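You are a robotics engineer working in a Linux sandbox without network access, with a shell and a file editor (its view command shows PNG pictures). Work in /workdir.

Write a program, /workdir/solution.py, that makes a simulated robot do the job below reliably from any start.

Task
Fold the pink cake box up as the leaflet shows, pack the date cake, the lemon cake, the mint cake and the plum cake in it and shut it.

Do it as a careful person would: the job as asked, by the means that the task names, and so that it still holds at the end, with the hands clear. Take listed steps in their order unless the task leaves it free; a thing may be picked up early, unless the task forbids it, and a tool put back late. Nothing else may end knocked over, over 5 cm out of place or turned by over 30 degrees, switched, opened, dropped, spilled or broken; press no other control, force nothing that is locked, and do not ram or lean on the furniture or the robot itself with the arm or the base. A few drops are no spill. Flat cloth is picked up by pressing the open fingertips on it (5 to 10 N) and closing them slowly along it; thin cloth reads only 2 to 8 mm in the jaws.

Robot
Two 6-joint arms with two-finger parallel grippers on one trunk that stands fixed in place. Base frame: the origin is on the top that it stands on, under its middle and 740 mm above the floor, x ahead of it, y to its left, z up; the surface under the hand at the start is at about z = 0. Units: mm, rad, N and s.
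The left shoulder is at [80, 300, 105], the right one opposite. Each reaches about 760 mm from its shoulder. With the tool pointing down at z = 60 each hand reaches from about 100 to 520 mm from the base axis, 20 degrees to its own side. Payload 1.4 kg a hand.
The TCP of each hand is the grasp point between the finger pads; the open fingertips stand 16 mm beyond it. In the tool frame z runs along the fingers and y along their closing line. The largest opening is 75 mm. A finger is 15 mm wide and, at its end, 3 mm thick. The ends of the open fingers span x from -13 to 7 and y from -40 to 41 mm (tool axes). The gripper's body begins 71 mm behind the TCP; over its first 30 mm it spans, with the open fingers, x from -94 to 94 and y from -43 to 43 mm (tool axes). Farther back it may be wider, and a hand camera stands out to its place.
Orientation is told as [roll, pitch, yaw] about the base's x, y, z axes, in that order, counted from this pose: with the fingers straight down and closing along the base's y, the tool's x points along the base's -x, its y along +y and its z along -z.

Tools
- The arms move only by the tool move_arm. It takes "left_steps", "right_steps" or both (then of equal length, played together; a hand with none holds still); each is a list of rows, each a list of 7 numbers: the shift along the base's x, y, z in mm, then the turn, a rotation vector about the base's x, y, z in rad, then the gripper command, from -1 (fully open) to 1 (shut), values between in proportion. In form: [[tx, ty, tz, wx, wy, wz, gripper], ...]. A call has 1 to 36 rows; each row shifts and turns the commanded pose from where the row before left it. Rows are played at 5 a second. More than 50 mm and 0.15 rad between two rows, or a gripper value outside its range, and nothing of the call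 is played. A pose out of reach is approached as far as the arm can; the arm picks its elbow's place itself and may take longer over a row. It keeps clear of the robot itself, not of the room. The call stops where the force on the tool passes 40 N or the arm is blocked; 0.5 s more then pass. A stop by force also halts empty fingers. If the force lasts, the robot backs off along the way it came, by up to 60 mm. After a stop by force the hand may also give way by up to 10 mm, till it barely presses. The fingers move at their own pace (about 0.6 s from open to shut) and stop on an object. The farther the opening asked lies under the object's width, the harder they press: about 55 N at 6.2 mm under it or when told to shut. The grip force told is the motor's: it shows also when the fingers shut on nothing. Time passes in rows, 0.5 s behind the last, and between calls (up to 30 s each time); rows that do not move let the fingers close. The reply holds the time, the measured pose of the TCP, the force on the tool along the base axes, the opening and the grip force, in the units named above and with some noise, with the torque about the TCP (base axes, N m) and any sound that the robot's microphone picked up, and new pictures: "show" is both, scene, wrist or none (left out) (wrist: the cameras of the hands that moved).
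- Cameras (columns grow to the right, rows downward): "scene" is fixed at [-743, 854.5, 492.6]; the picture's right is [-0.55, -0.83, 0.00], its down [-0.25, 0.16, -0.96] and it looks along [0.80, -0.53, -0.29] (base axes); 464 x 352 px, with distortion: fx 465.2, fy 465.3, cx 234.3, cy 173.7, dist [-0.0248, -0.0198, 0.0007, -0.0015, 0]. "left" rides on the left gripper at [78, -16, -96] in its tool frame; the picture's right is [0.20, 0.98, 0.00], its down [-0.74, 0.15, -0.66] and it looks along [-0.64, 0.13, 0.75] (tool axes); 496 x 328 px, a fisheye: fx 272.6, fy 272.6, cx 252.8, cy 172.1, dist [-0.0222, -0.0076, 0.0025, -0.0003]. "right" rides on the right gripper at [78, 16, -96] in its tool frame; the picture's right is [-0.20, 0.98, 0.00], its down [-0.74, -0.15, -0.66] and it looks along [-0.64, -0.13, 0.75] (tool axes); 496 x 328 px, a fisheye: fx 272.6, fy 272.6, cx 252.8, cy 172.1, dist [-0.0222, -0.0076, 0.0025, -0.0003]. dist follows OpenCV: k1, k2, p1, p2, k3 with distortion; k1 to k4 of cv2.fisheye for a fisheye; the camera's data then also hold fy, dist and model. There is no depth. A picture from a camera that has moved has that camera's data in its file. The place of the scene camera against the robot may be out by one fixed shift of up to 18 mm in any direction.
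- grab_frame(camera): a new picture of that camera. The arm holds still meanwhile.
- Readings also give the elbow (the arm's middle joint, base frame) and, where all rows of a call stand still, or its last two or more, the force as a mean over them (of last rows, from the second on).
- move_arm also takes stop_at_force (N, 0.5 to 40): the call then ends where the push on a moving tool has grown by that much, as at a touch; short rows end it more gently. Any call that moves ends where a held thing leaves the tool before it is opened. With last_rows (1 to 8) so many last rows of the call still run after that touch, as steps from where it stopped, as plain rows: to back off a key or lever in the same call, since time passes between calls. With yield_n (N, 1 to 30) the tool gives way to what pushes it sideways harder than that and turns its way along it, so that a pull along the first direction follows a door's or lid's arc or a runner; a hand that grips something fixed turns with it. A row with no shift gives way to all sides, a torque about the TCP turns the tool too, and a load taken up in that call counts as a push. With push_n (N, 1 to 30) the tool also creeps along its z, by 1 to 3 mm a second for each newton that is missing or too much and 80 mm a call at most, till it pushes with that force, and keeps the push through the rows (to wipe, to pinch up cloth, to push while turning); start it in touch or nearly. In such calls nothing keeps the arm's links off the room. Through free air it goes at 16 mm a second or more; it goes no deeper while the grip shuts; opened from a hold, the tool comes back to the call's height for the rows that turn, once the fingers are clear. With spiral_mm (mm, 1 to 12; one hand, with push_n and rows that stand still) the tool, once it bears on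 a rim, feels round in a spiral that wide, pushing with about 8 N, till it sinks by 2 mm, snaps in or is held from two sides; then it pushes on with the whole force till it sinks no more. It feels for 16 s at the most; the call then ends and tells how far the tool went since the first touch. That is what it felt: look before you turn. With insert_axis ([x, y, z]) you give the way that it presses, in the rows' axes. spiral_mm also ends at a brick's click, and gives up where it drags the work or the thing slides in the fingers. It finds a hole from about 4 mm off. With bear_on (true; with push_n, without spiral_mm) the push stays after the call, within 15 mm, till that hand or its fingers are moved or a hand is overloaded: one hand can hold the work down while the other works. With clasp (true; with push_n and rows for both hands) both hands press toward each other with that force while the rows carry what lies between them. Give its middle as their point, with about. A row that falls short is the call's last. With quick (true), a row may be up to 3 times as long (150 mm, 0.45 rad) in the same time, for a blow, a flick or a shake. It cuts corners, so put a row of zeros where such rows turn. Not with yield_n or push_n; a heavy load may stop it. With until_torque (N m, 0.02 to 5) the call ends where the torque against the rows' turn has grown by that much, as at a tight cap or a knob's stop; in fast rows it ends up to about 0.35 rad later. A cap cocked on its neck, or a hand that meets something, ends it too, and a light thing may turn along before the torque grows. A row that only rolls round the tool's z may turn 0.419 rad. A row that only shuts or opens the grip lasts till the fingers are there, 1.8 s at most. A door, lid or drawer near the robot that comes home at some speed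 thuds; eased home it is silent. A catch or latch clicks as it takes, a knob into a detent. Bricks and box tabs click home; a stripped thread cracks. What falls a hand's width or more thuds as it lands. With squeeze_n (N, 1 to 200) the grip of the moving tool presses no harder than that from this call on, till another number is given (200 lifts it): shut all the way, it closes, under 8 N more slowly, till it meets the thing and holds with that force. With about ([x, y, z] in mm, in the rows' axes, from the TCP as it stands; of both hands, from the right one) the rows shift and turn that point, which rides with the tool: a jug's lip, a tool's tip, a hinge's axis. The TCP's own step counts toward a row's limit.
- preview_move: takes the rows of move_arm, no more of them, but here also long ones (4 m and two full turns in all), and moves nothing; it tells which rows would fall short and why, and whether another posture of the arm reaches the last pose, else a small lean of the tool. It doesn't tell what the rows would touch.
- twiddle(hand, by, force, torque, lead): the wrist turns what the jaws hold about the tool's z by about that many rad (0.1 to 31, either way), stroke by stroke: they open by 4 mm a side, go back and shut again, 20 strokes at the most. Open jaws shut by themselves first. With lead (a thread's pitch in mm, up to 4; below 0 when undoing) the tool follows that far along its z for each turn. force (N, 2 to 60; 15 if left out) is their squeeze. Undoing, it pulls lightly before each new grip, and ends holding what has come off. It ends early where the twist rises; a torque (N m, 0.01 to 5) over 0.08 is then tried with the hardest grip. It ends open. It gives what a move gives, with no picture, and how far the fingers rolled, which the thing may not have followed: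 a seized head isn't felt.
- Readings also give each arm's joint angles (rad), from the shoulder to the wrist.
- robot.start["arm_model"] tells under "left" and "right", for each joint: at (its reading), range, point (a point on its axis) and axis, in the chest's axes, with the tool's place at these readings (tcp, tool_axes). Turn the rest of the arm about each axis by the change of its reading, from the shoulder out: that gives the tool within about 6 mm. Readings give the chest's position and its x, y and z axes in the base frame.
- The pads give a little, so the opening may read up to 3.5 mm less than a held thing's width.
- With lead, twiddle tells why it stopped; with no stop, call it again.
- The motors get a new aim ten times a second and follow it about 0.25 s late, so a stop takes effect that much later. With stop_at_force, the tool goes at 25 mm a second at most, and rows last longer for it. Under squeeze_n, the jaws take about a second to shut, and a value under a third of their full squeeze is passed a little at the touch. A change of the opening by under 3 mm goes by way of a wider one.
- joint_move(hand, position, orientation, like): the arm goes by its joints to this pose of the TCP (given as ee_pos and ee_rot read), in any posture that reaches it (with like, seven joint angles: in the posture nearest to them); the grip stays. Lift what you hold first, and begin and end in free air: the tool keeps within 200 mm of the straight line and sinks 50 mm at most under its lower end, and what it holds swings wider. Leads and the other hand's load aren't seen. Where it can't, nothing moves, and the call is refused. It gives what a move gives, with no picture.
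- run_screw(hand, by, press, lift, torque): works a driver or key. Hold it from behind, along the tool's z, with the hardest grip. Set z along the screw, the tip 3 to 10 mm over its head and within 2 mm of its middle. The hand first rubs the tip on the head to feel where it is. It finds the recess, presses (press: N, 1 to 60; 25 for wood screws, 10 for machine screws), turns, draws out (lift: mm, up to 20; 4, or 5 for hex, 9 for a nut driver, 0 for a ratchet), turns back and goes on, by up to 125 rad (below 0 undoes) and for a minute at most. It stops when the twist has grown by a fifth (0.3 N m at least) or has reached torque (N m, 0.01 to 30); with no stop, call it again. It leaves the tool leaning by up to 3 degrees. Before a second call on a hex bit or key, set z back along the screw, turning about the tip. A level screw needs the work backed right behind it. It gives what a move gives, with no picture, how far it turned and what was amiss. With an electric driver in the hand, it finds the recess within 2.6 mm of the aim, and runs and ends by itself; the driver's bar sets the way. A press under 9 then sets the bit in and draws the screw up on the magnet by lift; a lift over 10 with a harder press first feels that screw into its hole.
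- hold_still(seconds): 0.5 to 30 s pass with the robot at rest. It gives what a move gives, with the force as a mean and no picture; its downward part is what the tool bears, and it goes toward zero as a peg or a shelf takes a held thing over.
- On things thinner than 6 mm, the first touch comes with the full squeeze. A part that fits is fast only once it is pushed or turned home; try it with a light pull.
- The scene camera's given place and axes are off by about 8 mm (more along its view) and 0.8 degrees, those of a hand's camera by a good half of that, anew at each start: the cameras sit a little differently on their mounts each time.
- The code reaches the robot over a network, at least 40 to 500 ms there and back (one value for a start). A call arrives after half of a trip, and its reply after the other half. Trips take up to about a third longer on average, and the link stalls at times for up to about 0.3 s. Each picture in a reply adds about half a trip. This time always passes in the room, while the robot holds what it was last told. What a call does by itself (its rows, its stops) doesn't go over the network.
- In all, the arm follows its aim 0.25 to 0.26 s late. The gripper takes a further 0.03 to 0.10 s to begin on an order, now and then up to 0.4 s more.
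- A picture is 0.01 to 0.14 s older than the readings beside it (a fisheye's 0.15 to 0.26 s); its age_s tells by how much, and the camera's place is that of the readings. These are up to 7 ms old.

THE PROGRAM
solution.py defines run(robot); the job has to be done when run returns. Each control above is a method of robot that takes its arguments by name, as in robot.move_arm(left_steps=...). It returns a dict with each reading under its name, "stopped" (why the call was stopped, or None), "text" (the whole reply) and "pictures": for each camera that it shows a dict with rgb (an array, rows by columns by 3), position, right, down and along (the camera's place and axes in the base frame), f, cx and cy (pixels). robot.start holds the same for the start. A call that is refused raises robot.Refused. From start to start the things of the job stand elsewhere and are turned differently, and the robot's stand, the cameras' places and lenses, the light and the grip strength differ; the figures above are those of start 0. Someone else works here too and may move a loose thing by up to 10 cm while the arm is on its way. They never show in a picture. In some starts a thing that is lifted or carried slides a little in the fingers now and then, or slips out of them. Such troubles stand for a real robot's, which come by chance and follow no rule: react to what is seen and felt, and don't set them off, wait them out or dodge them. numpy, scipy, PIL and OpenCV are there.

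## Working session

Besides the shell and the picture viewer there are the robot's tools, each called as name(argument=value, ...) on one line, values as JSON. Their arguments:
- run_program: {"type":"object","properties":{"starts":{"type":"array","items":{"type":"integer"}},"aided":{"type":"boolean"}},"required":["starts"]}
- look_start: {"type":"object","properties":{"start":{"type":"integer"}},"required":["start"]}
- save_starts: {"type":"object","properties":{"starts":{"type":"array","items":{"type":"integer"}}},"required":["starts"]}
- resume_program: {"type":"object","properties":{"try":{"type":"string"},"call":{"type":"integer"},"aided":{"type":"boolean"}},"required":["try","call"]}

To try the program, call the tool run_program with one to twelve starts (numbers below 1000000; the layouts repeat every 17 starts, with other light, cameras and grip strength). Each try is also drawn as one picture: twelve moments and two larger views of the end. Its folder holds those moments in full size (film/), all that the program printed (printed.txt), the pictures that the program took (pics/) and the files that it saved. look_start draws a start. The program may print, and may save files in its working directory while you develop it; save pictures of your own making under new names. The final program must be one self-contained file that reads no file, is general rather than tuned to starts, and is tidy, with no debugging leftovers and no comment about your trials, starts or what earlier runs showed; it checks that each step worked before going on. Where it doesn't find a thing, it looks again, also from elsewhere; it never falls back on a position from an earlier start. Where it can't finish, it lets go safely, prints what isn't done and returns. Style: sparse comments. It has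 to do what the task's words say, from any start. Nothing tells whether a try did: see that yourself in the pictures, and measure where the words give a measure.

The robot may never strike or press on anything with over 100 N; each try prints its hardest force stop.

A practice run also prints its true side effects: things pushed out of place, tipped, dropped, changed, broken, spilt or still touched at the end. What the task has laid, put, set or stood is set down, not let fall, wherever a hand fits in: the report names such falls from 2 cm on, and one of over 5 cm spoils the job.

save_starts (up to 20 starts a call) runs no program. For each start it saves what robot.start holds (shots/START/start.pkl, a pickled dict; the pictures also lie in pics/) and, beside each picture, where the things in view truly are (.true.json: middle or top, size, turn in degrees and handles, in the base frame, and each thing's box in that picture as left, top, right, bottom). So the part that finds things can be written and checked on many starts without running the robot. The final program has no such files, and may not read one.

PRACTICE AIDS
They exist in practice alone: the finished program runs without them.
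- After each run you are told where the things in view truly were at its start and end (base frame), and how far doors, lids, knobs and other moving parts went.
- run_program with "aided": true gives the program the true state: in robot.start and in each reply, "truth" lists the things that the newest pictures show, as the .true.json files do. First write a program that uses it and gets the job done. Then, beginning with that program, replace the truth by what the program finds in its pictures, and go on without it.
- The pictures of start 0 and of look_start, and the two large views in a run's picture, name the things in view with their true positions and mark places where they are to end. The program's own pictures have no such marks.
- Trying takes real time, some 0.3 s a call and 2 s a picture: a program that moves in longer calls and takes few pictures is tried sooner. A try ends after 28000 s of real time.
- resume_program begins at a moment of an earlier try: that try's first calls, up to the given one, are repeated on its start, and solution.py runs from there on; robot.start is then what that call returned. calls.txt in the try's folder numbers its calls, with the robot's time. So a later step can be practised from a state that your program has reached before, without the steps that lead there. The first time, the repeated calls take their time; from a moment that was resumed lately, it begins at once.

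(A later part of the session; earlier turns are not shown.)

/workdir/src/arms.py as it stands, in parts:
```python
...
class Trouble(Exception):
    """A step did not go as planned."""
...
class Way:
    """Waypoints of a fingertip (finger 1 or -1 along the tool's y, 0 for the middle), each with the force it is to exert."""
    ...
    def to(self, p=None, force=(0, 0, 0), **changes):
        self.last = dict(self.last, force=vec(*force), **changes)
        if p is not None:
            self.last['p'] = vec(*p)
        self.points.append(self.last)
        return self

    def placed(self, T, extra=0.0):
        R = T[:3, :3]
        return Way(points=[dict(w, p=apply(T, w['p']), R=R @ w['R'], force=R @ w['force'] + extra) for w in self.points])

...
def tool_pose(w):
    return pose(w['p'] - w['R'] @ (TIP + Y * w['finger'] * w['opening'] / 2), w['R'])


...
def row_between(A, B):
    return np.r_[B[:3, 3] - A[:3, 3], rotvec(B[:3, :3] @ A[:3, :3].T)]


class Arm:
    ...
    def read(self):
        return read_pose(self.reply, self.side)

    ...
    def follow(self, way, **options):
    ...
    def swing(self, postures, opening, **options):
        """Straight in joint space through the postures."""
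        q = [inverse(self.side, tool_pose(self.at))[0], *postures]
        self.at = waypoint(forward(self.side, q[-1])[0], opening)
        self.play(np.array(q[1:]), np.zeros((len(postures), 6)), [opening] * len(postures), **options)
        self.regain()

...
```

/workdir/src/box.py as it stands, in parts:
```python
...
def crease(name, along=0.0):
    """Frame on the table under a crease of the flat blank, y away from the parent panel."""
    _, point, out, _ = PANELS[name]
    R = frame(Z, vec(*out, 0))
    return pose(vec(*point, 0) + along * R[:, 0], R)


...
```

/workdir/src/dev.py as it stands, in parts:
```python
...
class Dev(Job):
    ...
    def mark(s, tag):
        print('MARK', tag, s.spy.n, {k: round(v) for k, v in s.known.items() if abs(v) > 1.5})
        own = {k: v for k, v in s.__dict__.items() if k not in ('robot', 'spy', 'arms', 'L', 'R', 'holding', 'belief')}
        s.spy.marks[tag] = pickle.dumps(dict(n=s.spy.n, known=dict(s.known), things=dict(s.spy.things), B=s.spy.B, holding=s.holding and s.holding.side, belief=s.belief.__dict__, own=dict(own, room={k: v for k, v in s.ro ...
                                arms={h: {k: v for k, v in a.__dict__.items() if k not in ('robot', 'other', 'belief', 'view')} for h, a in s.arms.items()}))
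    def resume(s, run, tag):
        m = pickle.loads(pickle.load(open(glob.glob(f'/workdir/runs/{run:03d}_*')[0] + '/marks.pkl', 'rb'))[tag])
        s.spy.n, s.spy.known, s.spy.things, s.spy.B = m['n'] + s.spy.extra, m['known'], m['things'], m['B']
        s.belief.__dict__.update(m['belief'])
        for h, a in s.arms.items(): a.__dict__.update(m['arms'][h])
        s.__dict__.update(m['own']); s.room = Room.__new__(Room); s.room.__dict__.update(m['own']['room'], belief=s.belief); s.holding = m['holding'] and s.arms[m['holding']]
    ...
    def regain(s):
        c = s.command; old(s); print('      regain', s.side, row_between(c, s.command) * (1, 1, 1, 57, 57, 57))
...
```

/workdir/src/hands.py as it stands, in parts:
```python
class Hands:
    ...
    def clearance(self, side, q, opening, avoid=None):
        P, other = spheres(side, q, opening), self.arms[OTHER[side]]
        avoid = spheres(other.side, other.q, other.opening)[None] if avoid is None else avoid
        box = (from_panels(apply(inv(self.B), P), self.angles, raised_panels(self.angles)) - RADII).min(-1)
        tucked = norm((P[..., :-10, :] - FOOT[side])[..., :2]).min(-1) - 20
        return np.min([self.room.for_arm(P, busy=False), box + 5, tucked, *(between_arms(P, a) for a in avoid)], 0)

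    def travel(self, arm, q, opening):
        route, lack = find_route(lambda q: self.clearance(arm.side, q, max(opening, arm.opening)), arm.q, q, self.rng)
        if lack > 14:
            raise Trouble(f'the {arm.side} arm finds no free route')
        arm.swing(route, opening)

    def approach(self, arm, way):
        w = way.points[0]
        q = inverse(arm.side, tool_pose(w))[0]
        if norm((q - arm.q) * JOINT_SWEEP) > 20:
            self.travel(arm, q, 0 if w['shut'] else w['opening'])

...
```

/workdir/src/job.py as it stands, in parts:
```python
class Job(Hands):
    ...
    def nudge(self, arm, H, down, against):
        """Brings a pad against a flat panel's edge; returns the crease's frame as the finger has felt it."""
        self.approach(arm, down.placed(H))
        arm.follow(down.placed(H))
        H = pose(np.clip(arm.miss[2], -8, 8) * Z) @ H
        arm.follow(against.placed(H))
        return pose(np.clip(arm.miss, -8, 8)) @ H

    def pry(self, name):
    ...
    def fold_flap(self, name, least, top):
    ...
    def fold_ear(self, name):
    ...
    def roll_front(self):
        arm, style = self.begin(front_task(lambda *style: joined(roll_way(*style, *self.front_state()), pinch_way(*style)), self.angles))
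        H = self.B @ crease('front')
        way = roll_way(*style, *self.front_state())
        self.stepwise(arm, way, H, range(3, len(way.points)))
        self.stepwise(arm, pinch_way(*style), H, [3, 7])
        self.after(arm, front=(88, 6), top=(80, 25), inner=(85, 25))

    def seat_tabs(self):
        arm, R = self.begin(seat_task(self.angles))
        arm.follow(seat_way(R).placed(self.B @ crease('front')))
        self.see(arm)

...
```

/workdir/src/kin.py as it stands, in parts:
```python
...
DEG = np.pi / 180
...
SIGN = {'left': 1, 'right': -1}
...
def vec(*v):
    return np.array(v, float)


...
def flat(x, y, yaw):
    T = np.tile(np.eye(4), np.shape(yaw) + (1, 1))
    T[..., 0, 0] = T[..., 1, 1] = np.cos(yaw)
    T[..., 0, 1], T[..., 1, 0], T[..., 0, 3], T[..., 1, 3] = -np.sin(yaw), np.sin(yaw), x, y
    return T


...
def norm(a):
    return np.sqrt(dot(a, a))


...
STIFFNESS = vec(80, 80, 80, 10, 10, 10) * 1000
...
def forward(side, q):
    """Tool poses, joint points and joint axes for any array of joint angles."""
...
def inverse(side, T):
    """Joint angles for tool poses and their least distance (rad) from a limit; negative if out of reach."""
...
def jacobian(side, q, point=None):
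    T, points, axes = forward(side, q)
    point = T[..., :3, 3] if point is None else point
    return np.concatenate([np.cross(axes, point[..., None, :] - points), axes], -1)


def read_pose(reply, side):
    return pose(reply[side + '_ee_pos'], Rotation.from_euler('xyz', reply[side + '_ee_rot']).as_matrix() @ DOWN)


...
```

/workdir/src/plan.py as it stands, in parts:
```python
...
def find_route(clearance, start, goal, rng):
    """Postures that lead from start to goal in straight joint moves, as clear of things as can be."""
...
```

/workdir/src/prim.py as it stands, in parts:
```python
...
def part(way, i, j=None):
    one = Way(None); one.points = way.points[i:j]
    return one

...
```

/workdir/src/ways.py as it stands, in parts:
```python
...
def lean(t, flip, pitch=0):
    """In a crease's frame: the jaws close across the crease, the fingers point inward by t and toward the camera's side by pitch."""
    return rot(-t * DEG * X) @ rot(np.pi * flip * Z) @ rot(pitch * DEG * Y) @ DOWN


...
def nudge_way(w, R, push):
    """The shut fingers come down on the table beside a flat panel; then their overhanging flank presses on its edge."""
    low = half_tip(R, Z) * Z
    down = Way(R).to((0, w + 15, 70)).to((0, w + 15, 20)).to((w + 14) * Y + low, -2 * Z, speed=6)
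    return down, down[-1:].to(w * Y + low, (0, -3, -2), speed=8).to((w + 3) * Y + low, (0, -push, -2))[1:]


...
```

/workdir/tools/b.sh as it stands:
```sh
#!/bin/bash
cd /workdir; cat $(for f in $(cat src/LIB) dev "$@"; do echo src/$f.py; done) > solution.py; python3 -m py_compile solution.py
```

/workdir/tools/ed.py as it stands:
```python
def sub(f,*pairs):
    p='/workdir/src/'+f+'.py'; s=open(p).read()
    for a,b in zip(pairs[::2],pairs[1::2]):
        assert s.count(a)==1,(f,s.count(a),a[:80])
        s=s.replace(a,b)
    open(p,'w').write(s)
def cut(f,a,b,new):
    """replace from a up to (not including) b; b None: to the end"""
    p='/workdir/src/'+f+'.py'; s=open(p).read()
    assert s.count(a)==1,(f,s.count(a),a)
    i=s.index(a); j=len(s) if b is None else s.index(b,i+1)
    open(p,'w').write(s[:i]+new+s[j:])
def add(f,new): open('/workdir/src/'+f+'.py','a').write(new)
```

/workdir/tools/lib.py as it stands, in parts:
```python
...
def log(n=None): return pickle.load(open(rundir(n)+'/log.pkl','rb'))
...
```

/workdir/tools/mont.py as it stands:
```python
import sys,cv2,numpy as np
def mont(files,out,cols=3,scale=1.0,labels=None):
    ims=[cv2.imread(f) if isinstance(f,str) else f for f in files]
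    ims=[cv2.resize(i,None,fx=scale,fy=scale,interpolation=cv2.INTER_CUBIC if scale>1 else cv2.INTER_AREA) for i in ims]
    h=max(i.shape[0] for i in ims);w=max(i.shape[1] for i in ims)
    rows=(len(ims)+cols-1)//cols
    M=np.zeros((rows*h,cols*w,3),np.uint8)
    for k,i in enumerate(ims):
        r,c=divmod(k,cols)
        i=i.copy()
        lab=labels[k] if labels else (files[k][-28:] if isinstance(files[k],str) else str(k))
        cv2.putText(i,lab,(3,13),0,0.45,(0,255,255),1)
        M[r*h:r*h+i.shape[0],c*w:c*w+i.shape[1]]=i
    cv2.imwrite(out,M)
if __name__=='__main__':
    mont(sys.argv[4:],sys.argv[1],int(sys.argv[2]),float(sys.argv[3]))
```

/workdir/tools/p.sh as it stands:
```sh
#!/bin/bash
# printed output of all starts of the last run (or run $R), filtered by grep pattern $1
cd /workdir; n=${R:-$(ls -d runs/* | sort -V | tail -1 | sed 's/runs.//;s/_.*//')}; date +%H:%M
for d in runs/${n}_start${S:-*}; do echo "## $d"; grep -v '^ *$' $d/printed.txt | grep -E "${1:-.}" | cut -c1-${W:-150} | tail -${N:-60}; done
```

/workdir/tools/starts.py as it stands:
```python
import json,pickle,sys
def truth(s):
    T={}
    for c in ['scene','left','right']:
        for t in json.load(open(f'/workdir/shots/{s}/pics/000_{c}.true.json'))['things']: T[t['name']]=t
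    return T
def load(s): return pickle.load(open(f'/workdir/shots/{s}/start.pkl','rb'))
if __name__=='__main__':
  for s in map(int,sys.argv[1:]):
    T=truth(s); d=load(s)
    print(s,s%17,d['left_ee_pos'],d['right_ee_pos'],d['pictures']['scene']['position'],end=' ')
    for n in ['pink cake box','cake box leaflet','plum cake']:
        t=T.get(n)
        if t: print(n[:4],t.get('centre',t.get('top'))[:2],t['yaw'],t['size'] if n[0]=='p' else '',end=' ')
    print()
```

```bash
cd /workdir && cat > /tmp/a.py <<'EOF'
exec(open('/workdir/tools/lib.py').read())
rows=[]
for d in sorted(glob.glob('/workdir/runs/0[2-7]*')):
    try: L=pickle.load(open(d+'/log.pkl','rb'))
    except Exception: continue
    for r in L:
        if not isinstance(r,dict) or 'left_ee_pos' not in r: continue
        for s in SIGN:
            T=read_pose(r,s); q=inverse(s,T)[0]
            w=np.r_[-vec(*r[s+'_ft_force']),-1000*vec(*r[s+'_moment'])]
            b=jacobian(s,q)@w/STIFFNESS; e=row_between(T,forward(s,q+b)[0])
            st=r.get('stopped') or ''
            rows.append((norm(e[:3]),norm(e[3:]),np.abs(b).max(),norm(w[:3]),d[-10:],r.get('n'),s,'blocked' in st and s in st))
for r in sorted(rows,key=lambda r:-r[0])[:14]: print(np.round(r[:4],2),*r[4:])
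print()
for r in rows:
    if r[-1]: print(np.round(r[:4],2),*r[4:])
EOF
python3 /tmp/a.py
```

```text
[156.04   0.5    0.2   31.36] 031_start1 27 right False
[155.91   0.51   0.22  29.3 ] 026_start1 8 right False
[155.58   0.5    0.2   30.83] 031_start1 25 right False
[155.03   0.51   0.22  28.9 ] 029_start1 13 right False
[153.71   0.48   0.18  31.37] 031_start1 18 right False
[153.29   0.5    0.21  29.  ] 025_start1 16 right False
[153.04   0.5    0.22  28.41] 029_start1 8 right False
[152.77   0.48   0.19  30.56] 031_start1 17 right False
[152.71   0.49   0.21  28.8 ] 026_start1 21 right False
[152.34   0.5    0.22  28.01] 026_start1 23 right False
[151.99   0.49   0.21  28.42] 024_start1 8 right False
[151.82   0.49   0.2   29.53] 031_start1 6 right False
[151.62   0.49   0.21  28.51] 029_start1 21 right False
[151.52   0.49   0.21  28.4 ] 025_start1 21 right False

[34.63  0.1   0.04  7.22] 031_start1 28 right True
[11.51  0.04  0.03  1.36] 070_start1 29 right True
[4.   0.02 0.01 0.59] 078_start1 73 right True
[0.92 0.01 0.   0.58] 078_start7 9 right True
[5.58 0.02 0.01 0.85] 079_start1 52 right True
```

```bash
cd /workdir && sed -i 's/key=lambda r:-r\[0\])\[:14\]/key=lambda r:-r[2])[:12]/' /tmp/a.py && python3 /tmp/a.py | head -12; python3 - <<'EOF'
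exec(open('/workdir/tools/lib.py').read())
for B,R,f in ((flat(318,194,13*DEG),lean(-7,1,-30),14.5),(flat(318,194,13*DEG),lean(-7,0,-30),14.5),(flat(316,194,12*DEG),lean(7,1,-20),17),(flat(266,167,-3*DEG),lean(-7,1,0),14.5),(flat(326,137,3*DEG),lean(-7,1,-15),14.5),(flat(327,137,3*DEG),lean(7,1,0),17)):
    H=B@crease('side-'); w=Way(R).to((0,51,0),(0,-f,-2)).placed(H).last; q=inverse('right',tool_pose(w))[0]
    b=jacobian('right',q,w['p'])[:,:3]@w['force']/STIFFNESS
    print(w['R'][:,2],b,norm(row_between(tool_pose(w),forward('right',q+b)[0])[:3]))
EOF
```

```text
[129.74   0.51   0.49  24.38] 020_start1 31 left False
[123.55   0.49   0.47  22.46] 020_start1 32 left False
[123.47   0.49   0.46  23.61] 020_start1 21 left False
[121.14   0.45   0.46  26.27] 020_start1 29 left False
[123.86   0.49   0.46  23.93] 020_start1 22 left False
[117.47   0.45   0.45  26.17] 020_start1 6 left False
[117.83   0.46   0.45  23.97] 020_start1 14 left False
[113.9    0.44   0.44  24.07] 020_start1 7 left False
[119.41   0.47   0.44  22.45] 020_start1 23 left False
[115.82   0.45   0.44  23.81] 020_start1 15 left False
[111.45   0.43   0.42  21.87] 020_start1 30 left False
[131.56   0.5    0.41  19.91] 070_start5 34 right False
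[ 0.51  0.01 -0.86] [ 0.07 -0.   -0.03 -0.25 -0.21  0.07] 103.77997305993532
[-0.46 -0.22 -0.86] [ 0.07 -0.   -0.01 -0.22 -0.19 -0.09] 70.3999067043052
[ 0.31  0.18 -0.93] [ 0.08 -0.   -0.04 -0.26 -0.24  0.08] 112.2269226081852
[-0.01 -0.12 -0.99] [ 0.03 -0.01 -0.04 -0.32 -0.14  0.07] 100.44510724797519
[ 0.26 -0.1  -0.96] [ 0.05 -0.   -0.04 -0.28 -0.19  0.07] 101.17828706829145
[-0.01  0.12 -0.99] [ 0.06 -0.   -0.04 -0.27 -0.22  0.08] 99.51993618499755
```

```bash
cd /workdir && cat > /tmp/e.py <<'EOF'
exec(open('/workdir/tools/ed.py').read())
sub('ways',"speed=8).to((w + 3) * Y + low, (0, -push, -2))[1:]","speed=8).to((w + 3) * Y + low, (0, -push / 2, -2)).to(force=(0, -push, -2))[1:]")
sub('job',"        arm.follow(against.placed(H))\n","        for part in against[:-1], against[-1:]:\n            arm.follow(part.placed(H))\n")
cut('hands','    def travel','    def approach','''    def travel(self, arm, q, opening):
        for attempt in range(4):
            route, lack = find_route(lambda q: self.clearance(arm.side, q, max(opening, arm.opening)), arm.q, q, self.rng)
            try:
                if lack < 6 + 3 * attempt:
                    return arm.swing(route, opening)
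            except Barred:
                arm.regain()
        raise Trouble(f'the {arm.side} arm finds no free route')

''')
EOF
python3 /tmp/e.py; cat > src/t1.py <<'EOF'

def main(d):
    d.resume(79, 'side+')
    for s in '-': d.fold_flap('side' + s, 76, 142); d.mark('side' + s)
    for n in 'fear+', 'fear-', 'bear+', 'bear-': d.fold_ear(n); d.mark(n)
    d.pry('front'); d.mark('lifted')
    d.roll_front(); d.mark('rolled')
    d.seat_tabs(); d.mark('seated')
EOF
tools/b.sh t1
```

```text
(no output)
```

resume_program(try="079_start1", call=44, aided=true)

```text
start 1: the program ran to its end; ended at 125 s after 9 calls; force stops 0; side effects: cake box is still touched; picture: runs/080_start1/film.png
truly, at the start (base frame, mm): pink cake box middle [316.0, 192.0, 2.0], turned 103.0 degrees; date cake middle [674.0, 112.0, 20.0], turned 104.0 degrees; pink cake box inside top [314.0, 192.0, 3.0], turned 103.0 degrees; lemon cake middle [659.0, 201.0, 20.0], turned 100.0 degrees; mint cake middle [570.0, 185.0, 20.0], turned 104.0 degrees; plum cake middle [585.0, 97.0, 20.0], turned 92.0 degrees; pink cake box right front ear middle [402.0, 320.0, 2.0], turned to -0.0 degrees (shut 90.0, open 0.0); pink cake box front wall middle [424.0, 217.0, 2.0], turned to -0.0 degrees (shut 90.0, open 0.0); pink cake box wall top middle [451.0, 223.0, 2.0], turned to -0.0 degrees (shut 90.0, open 0.0); pink cake box inner wall middle [477.0, 230.0, 2.0], turned to 0.0 degrees (shut 90.0, open 0.0); pink cake box right side middle [292.0, 295.0, 2.0], turned to 0.0 degrees (shut 90.0, open 0.0); pink cake box left front ear middle [449.0, 115.0, 2.0], turned to -0.0 degrees (shut 90.0, open 0.0); pink cake box right back ear middle [185.0, 270.0, 2.0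], turned to 0.0 degrees (shut 90.0, open 0.0); pink cake box left side middle [340.0, 89.0, 2.0], turned to 0.0 degrees (shut 90.0, open 0.0); cake box leaflet middle [601.0, -169.0, 133.0], turned 166.0 degrees; pink cake box back wall middle [208.0, 167.0, 2.0], turned to -0.0 degrees (shut 90.0, open 0.0)
truly, at the end (base frame, mm): pink cake box middle [316.0, 194.0, 2.0], turned 103.0 degrees; date cake middle [674.0, 112.0, 20.0], turned 104.0 degrees; pink cake box inside top [314.0, 194.0, 3.0], turned 103.0 degrees; lemon cake middle [659.0, 201.0, 20.0], turned 100.0 degrees; mint cake middle [570.0, 185.0, 20.0], turned 104.0 degrees; plum cake middle [585.0, 97.0, 20.0], turned 92.0 degrees; pink cake box left side middle [340.0, 91.0, 2.0], turned to -0.0 degrees (shut 90.0, open 0.0); pink cake box right side middle [297.0, 277.0, 25.0], turned to 81.5 degrees (shut 90.0, open 0.0); pink cake box left back ear middle [232.0, 66.0, 2.0], turned to 0.1 degrees (shut 90.0, open 0.0); pink cake box front wall middle [424.0, 219.0, 2.0], turned to 0.0 degrees (shut 90.0, open 0.0); pink cake box right front ear middle [406.0, 302.0, 25.0], turned to -0.2 degrees (shut 90.0, open 0.0); pink cake box back wall middle [208.0, 169.0, 2.0], turned to 0.0 degrees (shut 90.0, open 0.0); pink cake box left front ear middle [449.0, 116.0, 2.0], turned to 0.0 degrees (shut 90.0, open 0.0); pink cake box right back ear middle [189.0, 252.0, 25.0], turned to -0.3 degrees (shut 90.0, open 0.0); pink cake box wall top middle [451.0, 225.0, 2.0], turned to -0.0 degrees (shut 90.0, open 0.0); pink cake box inner wall middle [477.0, 231.0, 2.0], turned to -0.0 degrees (shut 90.0, open 0.0)
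truly, parts that move: pink cake box right front ear turns from 90 (shut) to 0 (open) degrees: -0 at the start, -11.3 to -0 on the way, -0.2 at the end; pink cake box front wall turns from 90 (shut) to 0 (open) degrees: -0 at the start, -0 to -0 on the way, 0 at the end; pink cake box wall top turns from 90 (shut) to 0 (open) degrees: -0 at the start, -0 to -0 on the way, -0 at the end; pink cake box inner wall turns from 90 (shut) to 0 (open) degrees: 0 at the start, 0 to 0 on the way, -0 at the end; pink cake box right side turns from 90 (shut) to 0 (open) degrees: 0 at the start, 0 to 140 on the way, 81.5 at the end; pink cake box left front ear turns from 90 (shut) to 0 (open) degrees: -0 at the start, -0 to -0 on the way, 0 at the end; pink cake box right back ear turns from 90 (shut) to 0 (open) degrees: 0 at the start, -11.3 to 0 on the way, -0.3 at the end; pink cake box left side turns from 90 (shut) to 0 (open) degrees: 0 at the start, 0 to 0.1 on the way, -0 at the end
```

```bash
cd /workdir && N=100 W=140 tools/p.sh
```

```text
02:51
## runs/080_start1
plan (318,194,13) right z[-0.5  0.1 -0.9] x[ 0.9  0.1 -0.5] 21 hold [ 0.  23.5  3. ] [-0.3 -0.3 -0.9]
   #50 see r 0.87 h0.8 (316,194,13) d(-1,-1,-0.6) fear+ -0(-6~8) bear+ -0(-6~8)
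   #53 stopped in row 2 (right hand): the arm was blocked (hand on something outside); the commanded pose is now the measured one
Traceback (most recent call last):
  File "solution.py", line 1660, in run
    try: main(d)
         ~~~~^^^
  File "solution.py", line 1667, in main
    for s in '-': d.fold_flap('side' + s, 76, 142); d.mark('side' + s)
                  ~~~~~~~~~~~^^^^^^^^^^^^^^^^^^^^^
  File "solution.py", line 1520, in fold_flap
    self.pry(name)
    ~~~~~~~~^^^^^^
  File "solution.py", line 1491, in pry
    H = self.nudge(arm, self.B @ crease(name, middle), *nudge_way(w, R, push))
  File "solution.py", line 1484, in nudge
    arm.follow(part.placed(H))
    ~~~~~~~~~~^^^^^^^^^^^^^^^^
  File "solution.py", line 439, in follow
    return self.play(q, load, [0 if w['shut'] else w['opening'] for w in fine], **options)
           ~~~~~~~~~^^^^^^^^^^^^^^^^^^^^^^^^^^^^^^^^^^^^^^^^^^^^^^^^^^^^^^^^^^^^^^^^^^^^^^
  File "solution.py", line 488, in play
    raise (Slip if 'left the tool' in self.reply['stopped'] else Trouble)(f'the {self.side} arm was {self.reply["stopped"]}')
<run_path>.Trouble: the right arm was stopped in row 2 (right hand): the arm was blocked (hand on something outside); the commanded pose is 
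```

```bash
cd /workdir && wc -l src/*.py && cat src/kin.py src/box.py src/arms.py
```

```text
  206 src/arms.py
   64 src/box.py
   68 src/cam.py
  106 src/dev.py
  163 src/hands.py
   90 src/job.py
  170 src/kin.py
  208 src/plan.py
   61 src/prim.py
  119 src/room.py
  238 src/see.py
    8 src/t1.py
   37 src/t2.py
  231 src/ways.py
 1769 total
import re
import time
from itertools import product

import numpy as np
import cv2
from scipy import ndimage
from scipy.optimize import least_squares
from scipy.spatial import ConvexHull
from scipy.spatial.transform import Rotation

DEG = np.pi / 180
X, Y, Z = np.eye(3)
DOWN = np.diag([-1.0, 1.0, -1.0])
SIGN = {'left': 1, 'right': -1}
OTHER = {'left': 'right', 'right': 'left'}


def vec(*v):
    return np.array(v, float)


def unit(v):
    v = np.asarray(v, float)
    return v / np.linalg.norm(v)


def wrap(a):
    return (a + np.pi) % (2 * np.pi) - np.pi


def rot(v):
    return cv2.Rodrigues(np.asarray(v, float))[0]


def rotvec(R):
    return Rotation.from_matrix(R).as_rotvec()


def pose(p=(0, 0, 0), R=None):
    T = np.eye(4)
    T[:3, 3] = p
    if R is not None:
        T[:3, :3] = R
    return T


def inv(T):
    return pose(-T[:3, :3].T @ T[:3, 3], T[:3, :3].T)


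def apply(T, p):
    return np.asarray(p, float) @ np.swapaxes(T[..., :3, :3], -1, -2) + (T[:3, 3] if T.ndim == 2 else T[..., None, :3, 3])


def turn_about(point, v):
    R = rot(v)
    return pose(point - R @ point, R)


def frame(z, y):
    z = unit(z)
    y = unit(y - z * np.dot(y, z))
    return np.column_stack([np.cross(y, z), y, z])


def blend(A, B, s):
    R = rot(s * rotvec(B[:3, :3] @ A[:3, :3].T)) @ A[:3, :3]
    return pose(A[:3, 3] + s * (B[:3, 3] - A[:3, 3]), R)


def flat(x, y, yaw):
    T = np.tile(np.eye(4), np.shape(yaw) + (1, 1))
    T[..., 0, 0] = T[..., 1, 1] = np.cos(yaw)
    T[..., 0, 1], T[..., 1, 0], T[..., 0, 3], T[..., 1, 3] = -np.sin(yaw), np.sin(yaw), x, y
    return T


def heading(T):
    return np.arctan2(T[..., 1, 0], T[..., 0, 0])


def dot(a, b):
    return np.einsum('...i,...i', a, b)


def norm(a):
    return np.sqrt(dot(a, a))


Q_LO = vec(-2.58, -1.535, 0.30, -1.535, 0.035, -2.059)
Q_HI = vec(3.01, 2.059, 3.054, 1.535, 3.106, 2.059)
UPPER, FORE, FORE_RISE, WRIST, HAND, HAND_OFFSET = 264.0, 245.0, 60.0, 74.0, 166.3, 44.0
FOOT = {side: vec(60, 300 * s, 105) for side, s in SIGN.items()}
STIFFNESS = vec(80, 80, 80, 10, 10, 10) * 1000
UNREAD_GIVE = 0.115
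FRICTION_LAG = vec(0.4, 0.65, 0.65, 0.45, 0.5, 0.45) * DEG


def forward(side, q):
    """Tool poses, joint points and joint axes for any array of joint angles."""
    s = SIGN[side]
    q = np.moveaxis(np.asarray(q, float), -1, 0)[..., None]
    out = np.cos(q[0]) * X - s * np.sin(q[0]) * Y
    across = np.cos(q[0]) * Y + s * np.sin(q[0]) * X

    def link(angle):
        return np.sin(angle) * out + np.cos(angle) * Z

    fore, last = q[1] + q[2], q[1] + q[2] + q[3]
    shoulder = FOOT[side] + 20 * out
    elbow = shoulder + UPPER * link(q[1])
    wrist = elbow + FORE * link(fore) + FORE_RISE * link(fore - np.pi / 2)
    hand = wrist + WRIST * link(last)
    up = link(last - np.pi / 2)
    z = np.sin(q[4]) * link(last) - s * np.cos(q[4]) * across
    level = s * np.cos(q[4]) * link(last) + np.sin(q[4]) * across
    x = -np.cos(q[5]) * up - s * np.sin(q[5]) * level
    y = np.cos(q[5]) * level - s * np.sin(q[5]) * up
    T = np.zeros(z.shape[:-1] + (4, 4))
    T[..., :3, :] = np.stack([x, y, z, hand + HAND * z + HAND_OFFSET * x], -1)
    T[..., 3, 3] = 1
    return (T, np.stack([shoulder - 20 * out, shoulder, elbow, wrist, hand, hand], -2),
            np.stack([0 * z - s * Z, across, across, across, s * up, -s * z], -2))


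def inverse(side, T):
    """Joint angles for tool poses and their least distance (rad) from a limit; negative if out of reach."""
    s = SIGN[side]
    x, y, z, p = np.moveaxis(T[..., :3, :], -1, 0)
    hand = p - HAND * z - HAND_OFFSET * x - FOOT[side]
    az = np.arctan2(hand[..., 1], hand[..., 0])
    cos, sin = np.cos(az)[..., None], np.sin(az)[..., None]
    out, across = cos * X + sin * Y, cos * Y - sin * X
    pitch = np.pi / 2 - np.arctan2(dot(z, out), -z[..., 2])
    swing = np.arcsin(np.clip(dot(z, across), -1, 1))
    up = out * np.sin(pitch)[..., None] + Z * np.cos(pitch)[..., None]
    roll = np.arctan2(dot(y, up), -dot(x, up))
    r, h = dot(hand, out) - 20 - WRIST * np.cos(pitch), hand[..., 2] + WRIST * np.sin(pitch)
    fore, d = np.hypot(FORE, FORE_RISE), np.hypot(r, h)
    bend = np.arccos(np.clip((d * d - UPPER ** 2 - fore ** 2) / (2 * UPPER * fore), -1, 1))
    q2 = np.arctan2(r, h) - np.arctan2(fore * np.sin(bend), UPPER + fore * np.cos(bend))
    q3 = bend + np.arctan2(FORE_RISE, FORE)
    q = np.stack([-s * az, q2, q3, pitch - q2 - q3 + np.pi / 2, np.pi / 2 + s * swing, -s * roll], -1)
    return q, np.minimum(np.minimum(q - Q_LO, Q_HI - q).min(-1), (UPPER + fore - 1 - d) / 50)


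def jacobian(side, q, point=None):
    T, points, axes = forward(side, q)
    point = T[..., :3, 3] if point is None else point
    return np.concatenate([np.cross(axes, point[..., None, :] - points), axes], -1)


def read_pose(reply, side):
    return pose(reply[side + '_ee_pos'], Rotation.from_euler('xyz', reply[side + '_ee_rot']).as_matrix() @ DOWN)


def sag(side, q):
    """How far the hand's weight bends the joints beyond their readings."""
    return jacobian(side, q, apply(forward(side, q)[0], vec(-40, 0, -125)))[:, 2] * -14 * UNREAD_GIVE / STIFFNESS


def climb(score, start, spread, rounds=9, tries=400, keep=12):
    """Random search that narrows round by round; score takes rows of values and the width of the search (1 at first)."""
    rng, pool = np.random.default_rng(0), np.atleast_2d(start)
    for width in 0.62 ** np.arange(rounds):
        pool = np.vstack([pool, rng.choice(pool, tries) + rng.normal(size=(tries, pool.shape[1])) * spread * width])
        scores = score(pool, width)
        pool = pool[np.argsort(-scores)[:keep]]
    return pool[0], scores.max()


CARD = 3.0


def both_ways(half):
    return half + [(x, -y) for x, y in half[::-1]]


def blank_panels():
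    """name: (parent, point on its crease, direction away from the parent, outline), all in the flat blank."""
    panels = {
        'base': (None, (0, 0), (1, 0), both_ways([(-86.5, 81.5), (86.5, 81.5)])),
        'front': ('base', (86.5, 0), (1, 0), both_ways([(86.5, 82.8), (134, 82.8)])),
        'top': ('front', (134, 0), (1, 0), both_ways([(134, 79.5), (141.5, 79.5)])),
        'inner': ('top', (141.5, 0), (1, 0), both_ways([(141.5, 79.5), (185.5, 77)])),
        'back': ('base', (-86.5, 0), (-1, 0), both_ways([(-135, 81.5), (-86.5, 81.5)])),
        'lid': ('back', (-135, 0), (-1, 0), both_ways([(-297, 77.5), (-135, 77.5)])),
        'tuck': ('lid', (-297, 0), (-1, 0), both_ways([(-337, 60), (-297, 71)])),
    }
    for s, mark in (1, '+'), (-1, '-'):
        for name, parent, point, out, outline in (
                ('side', 'base', (0, 81.5), (0, 1), [(-83, 81.5), (-83, 129.5), (83, 129.5), (83, 81.5)]),
                ('fear', 'side' + mark, (83, 106), (1, 0), [(83, 83.5), (83, 128), (125, 128), (141, 118), (141, 83.5)]),
                ('bear', 'side' + mark, (-83, 106), (-1, 0), [(-138, 83.5), (-138, 118), (-122, 128), (-83, 128), (-83, 83.5)]),
                ('wing', 'lid', (-216, 77.5), (0, 1), [(-289, 77.5), (-274, 116), (-184, 116), (-165, 107), (-150, 96), (-142, 85), (-140.5, 77.5)])):
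            panels[name + mark] = (parent, (point[0], s * point[1]), (out[0], s * out[1]), [(x, s * y) for x, y in outline][::s])
    return panels


PANELS = blank_panels()


def panel_frames(angles):
    """Where each panel's points of the flat blank lie in the box's frame; angles in degrees."""
    frames = {None: np.eye(4)}
    for name, (parent, point, out, _) in PANELS.items():
        frames[name] = frames[parent] @ turn_about(vec(*point, CARD / 2), angles.get(name, 0) * DEG * vec(out[1], -out[0], 0))
    return frames


def crease(name, along=0.0):
    """Frame on the table under a crease of the flat blank, y away from the parent panel."""
    _, point, out, _ = PANELS[name]
    R = frame(Z, vec(*out, 0))
    return pose(vec(*point, 0) + along * R[:, 0], R)


def rim_points(angles, step=45):
    frames, points = panel_frames(angles), []
    for name, (*_, outline) in PANELS.items():
        corners = np.array([(x, y, CARD / 2) for x, y in outline])
        for a, b in zip(corners, np.roll(corners, 1, 0)):
            points += list(apply(frames[name], np.linspace(a, b, int(norm(b - a) / step) + 1, endpoint=False)))
    return np.unique(np.round(np.array(points) / 4), axis=0) * 4


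def raised_panels(angles):
    return [name for name, F in panel_frames(angles).items() if F[2, 2] < 0.99 or F[2, 3] > 5]


def carried(name):
    """A panel and all that hang on it."""
    return [name] + [panel for child in PANELS if PANELS[child][0] == name for panel in carried(child)]


TIP = vec(1.3, 0, 16)
WIDE = 75.0


class Trouble(Exception):
    """A step did not go as planned."""


class Slip(Trouble):
    """The jaws have lost what they held."""


class Barred(Trouble):
    """The robot has held an arm back from itself."""


class Way:
    """Waypoints of a fingertip (finger 1 or -1 along the tool's y, 0 for the middle), each with the force it is to exert."""

    def __init__(self, R=None, opening=0.0, finger=0, points=()):
        self.points, self.cost, self.style = list(points), 0.0, None
        self.last = self.points[-1] if self.points else dict(R=R, opening=opening, finger=finger, shut=False, speed=30.0)

    def __getitem__(self, part):
        return Way(points=self.points[part])

    def offered(self, style, cost=0.0):
        self.style, self.cost = style, cost
        return self

    def keys(self):
        """The few waypoints that stand for all of them."""
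        spots = np.array([np.r_[apply(tool_pose(w), -80 * Z), w['p'], 3 * w['force']] for w in self.points])
        chosen, gaps = [0], norm(spots - spots[0])
        while gaps.max() > 28:
            chosen.append(gaps.argmax())
            gaps = np.minimum(gaps, norm(spots - spots[chosen[-1]]))
        return Way(points=[self.points[i] for i in sorted(chosen)])

    def to(self, p=None, force=(0, 0, 0), **changes):
        self.last = dict(self.last, force=vec(*force), **changes)
        if p is not None:
            self.last['p'] = vec(*p)
        self.points.append(self.last)
        return self

    def placed(self, T, extra=0.0):
        R = T[:3, :3]
        return Way(points=[dict(w, p=apply(T, w['p']), R=R @ w['R'], force=R @ w['force'] + extra) for w in self.points])

    def poses(self):
        return np.array([tool_pose(w) for w in self.points])

    def openings(self):
        return np.array([w['opening'] for w in self.points])


def joined(*ways):
    return Way(points=[w for way in ways for w in way.points])


def tool_pose(w):
    return pose(w['p'] - w['R'] @ (TIP + Y * w['finger'] * w['opening'] / 2), w['R'])


def waypoint(T, opening, finger=0):
    return Way(T[:3, :3], opening, finger).to(apply(T, TIP + Y * finger * opening / 2)).last


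def row_between(A, B):
    return np.r_[B[:3, 3] - A[:3, 3], rotvec(B[:3, :3] @ A[:3, :3].T)]


class Arm:
    """One soft arm: keeps track of its commanded pose and leads it so that the fingertip goes where it should."""

    def __init__(self, robot, side, belief):
        self.robot, self.side, self.belief, self.reply = robot, side, belief, robot.start
        self.other, self.asked, self.view = None, self.opening, View(robot.start['pictures'][side])
        self.seat = self.mount = inv(self.read) @ self.view.T
        self.forget()

    def forget(self):
        self.command, self.lead = self.read, np.zeros(6)
        self.at = waypoint(self.T, self.opening)

    @property
    def read(self):
        return read_pose(self.reply, self.side)

    def bent(self, read):
        """The joint angles at a pose as read, with the bending that the motors do not sense."""
        q = inverse(self.side, read)[0]
        return q + sag(self.side, q) - UNREAD_GIVE * (inverse(self.side, self.command)[0] - q)

    @property
    def q(self):
        return self.bent(self.read) + self.belief.offsets(self.side)

    @property
    def T(self):
        return forward(self.side, self.q)[0]

    @property
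    def opening(self):
        return self.reply[self.side + '_opening']

    @property
    def force(self):
        return -vec(*self.reply[self.side + '_ft_force'])

    @property
    def miss(self):
        return self.tip(self.at['finger']) - self.at['p']

    def tip(self, finger=0):
        return apply(self.T, TIP + Y * finger * self.opening / 2)

    def follow(self, way, **options):
        fine = []
        for w in way.points:
            a = dict(waypoint(tool_pose(self.at), self.at['opening'], w['finger']), force=self.at['force'])
            turn = rotvec(w['R'] @ a['R'].T)
            n = int(max(norm(w['p'] - a['p']) / w['speed'], norm(turn) / 0.13, norm(w['force'] - a['force']) / 6,
                        abs(w['opening'] - a['opening']) / 20)) + 1
            s, drop = 0, max(a['p'][2] - w['p'][2], 1e-3)
            while s < 0.999:
                gentle = max(3.5, 0.5 * (a['p'][2] - s * drop - 10))
                s = min(s + 1 / n, s + gentle / drop, 1)
                fine.append(dict(w, R=rot(s * turn) @ a['R'], **{k: a[k] + s * (w[k] - a[k]) for k in ('p', 'opening', 'force')}))
            self.at = w
        q = inverse(self.side, np.array([tool_pose(w) for w in fine]))[0]
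        J = jacobian(self.side, q, np.array([w['p'] for w in fine]))[..., :3]
        load = dot(J, np.array([w['force'] for w in fine])[:, None]) / STIFFNESS
        return self.play(q, load, [0 if w['shut'] else w['opening'] for w in fine], **options)

    def settle(self):
        """Adds to the force until the fingertip stands where it should; returns what was added."""
        before = self.at['force']
        for _ in range(3):
            if norm(self.miss) < 3.5:
                break
            J = jacobian(self.side, self.q, self.at['p'])[:, :3]
            more = np.linalg.solve(J.T @ (J / STIFFNESS[:, None]), -self.miss)
            self.follow(Way(points=[dict(self.at, force=self.at['force'] + more * min(1, 4 / norm(more)))]))
        return self.at['force'] - before

    def swing(self, postures, opening, **options):
        """Straight in joint space through the postures."""
        q = [inverse(self.side, tool_pose(self.at))[0], *postures]
        self.at = waypoint(forward(self.side, q[-1])[0], opening)
        self.play(np.array(q[1:]), np.zeros((len(postures), 6)), [opening] * len(postures), **options)
        self.regain()

    def play(self, postures, loads, openings, **options):
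        rows, commands = [], [self.command]
        before, aim = self.q, inverse(self.side, self.command)[0]
        for q, load, opening in zip(postures, loads, openings):
            self.lead = np.clip(self.lead + (q - before) * 3, -FRICTION_LAG, FRICTION_LAG)
            goal = q - self.belief.offsets(self.side) - sag(self.side, q) + (1 + UNREAD_GIVE) * load + self.lead
            goal = np.clip(goal, Q_LO + 0.01, Q_HI - 0.01)
            goal[2] = max(goal[2], 0.36)
            if abs(opening - self.asked) > 3.3 or opening in (0, WIDE):
                self.asked = opening
            n = 1
            while True:
                chain = [commands[-1], *forward(self.side, np.linspace(aim, goal, n + 1)[1:])[0]]
                steps = np.array([row_between(A, B) for A, B in zip(chain, chain[1:])])
                excess = max(norm(steps[:, :3]).max() / 46, norm(steps[:, 3:]).max() / 0.147)
                if excess <= 1:
                    break
                n = max(n + 1, int(n * excess))
            rows += [[*map(float, step), float(np.clip(1 - 2 * self.asked / WIDE, -1, 1))] for step in steps]
            commands += chain[1:]
            before, aim = q, goal
        for i in range(0, len(rows), 36):
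            start = self.read
            self.reply = self.robot.move_arm(**{self.side + '_steps': rows[i:i + 36]}, **options)
            refusal = re.search(r'row (\d+): (the arm would meet[^;]*); short by ([\d.]+) mm', self.reply['text'])
            self.other.reply = self.reply
            if self.reply['stopped']:
                self.forget()
                self.other.forget()
                raise (Slip if 'left the tool' in self.reply['stopped'] else Trouble)(f'the {self.side} arm was {self.reply["stopped"]}')
            if refusal:
                k, force = i + int(refusal[1]), self.at['force']
                self.forget()
                self.command = blend(commands[k], commands[k - 1], min(float(refusal[3]) / (norm(vec(*rows[k - 1][:3])) + 0.1), 1))
                self.at = dict(self.at, force=force)
                raise Barred(f'on the {self.side}, {refusal[2]}')
            self.track(commands[i], commands[min(i + 36, len(rows))], start)
        return self.reply

    def track(self, first, last, start):
        """The robot may have dropped a loaded command before the call; the motors' torque tells."""
        wrench = np.r_[self.force, -1000 * vec(*self.reply[self.side + '_moment'])]
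        q = inverse(self.side, self.read)[0]
        felt = forward(self.side, q + jacobian(self.side, q) @ wrench / STIFFNESS)[0][:3, 3]
        dropped = pose(last[:3, 3] - first[:3, 3] + start[:3, 3], last[:3, :3] @ first[:3, :3].T @ start[:3, :3])
        self.command = dropped if norm(felt - last[:3, 3]) > 25 + norm(felt - dropped[:3, 3]) else last

    def regain(self):
        """In free air the readings tell where the command lies."""
        self.command = forward(self.side, inverse(self.side, self.read)[0] + self.lead)[0]
```

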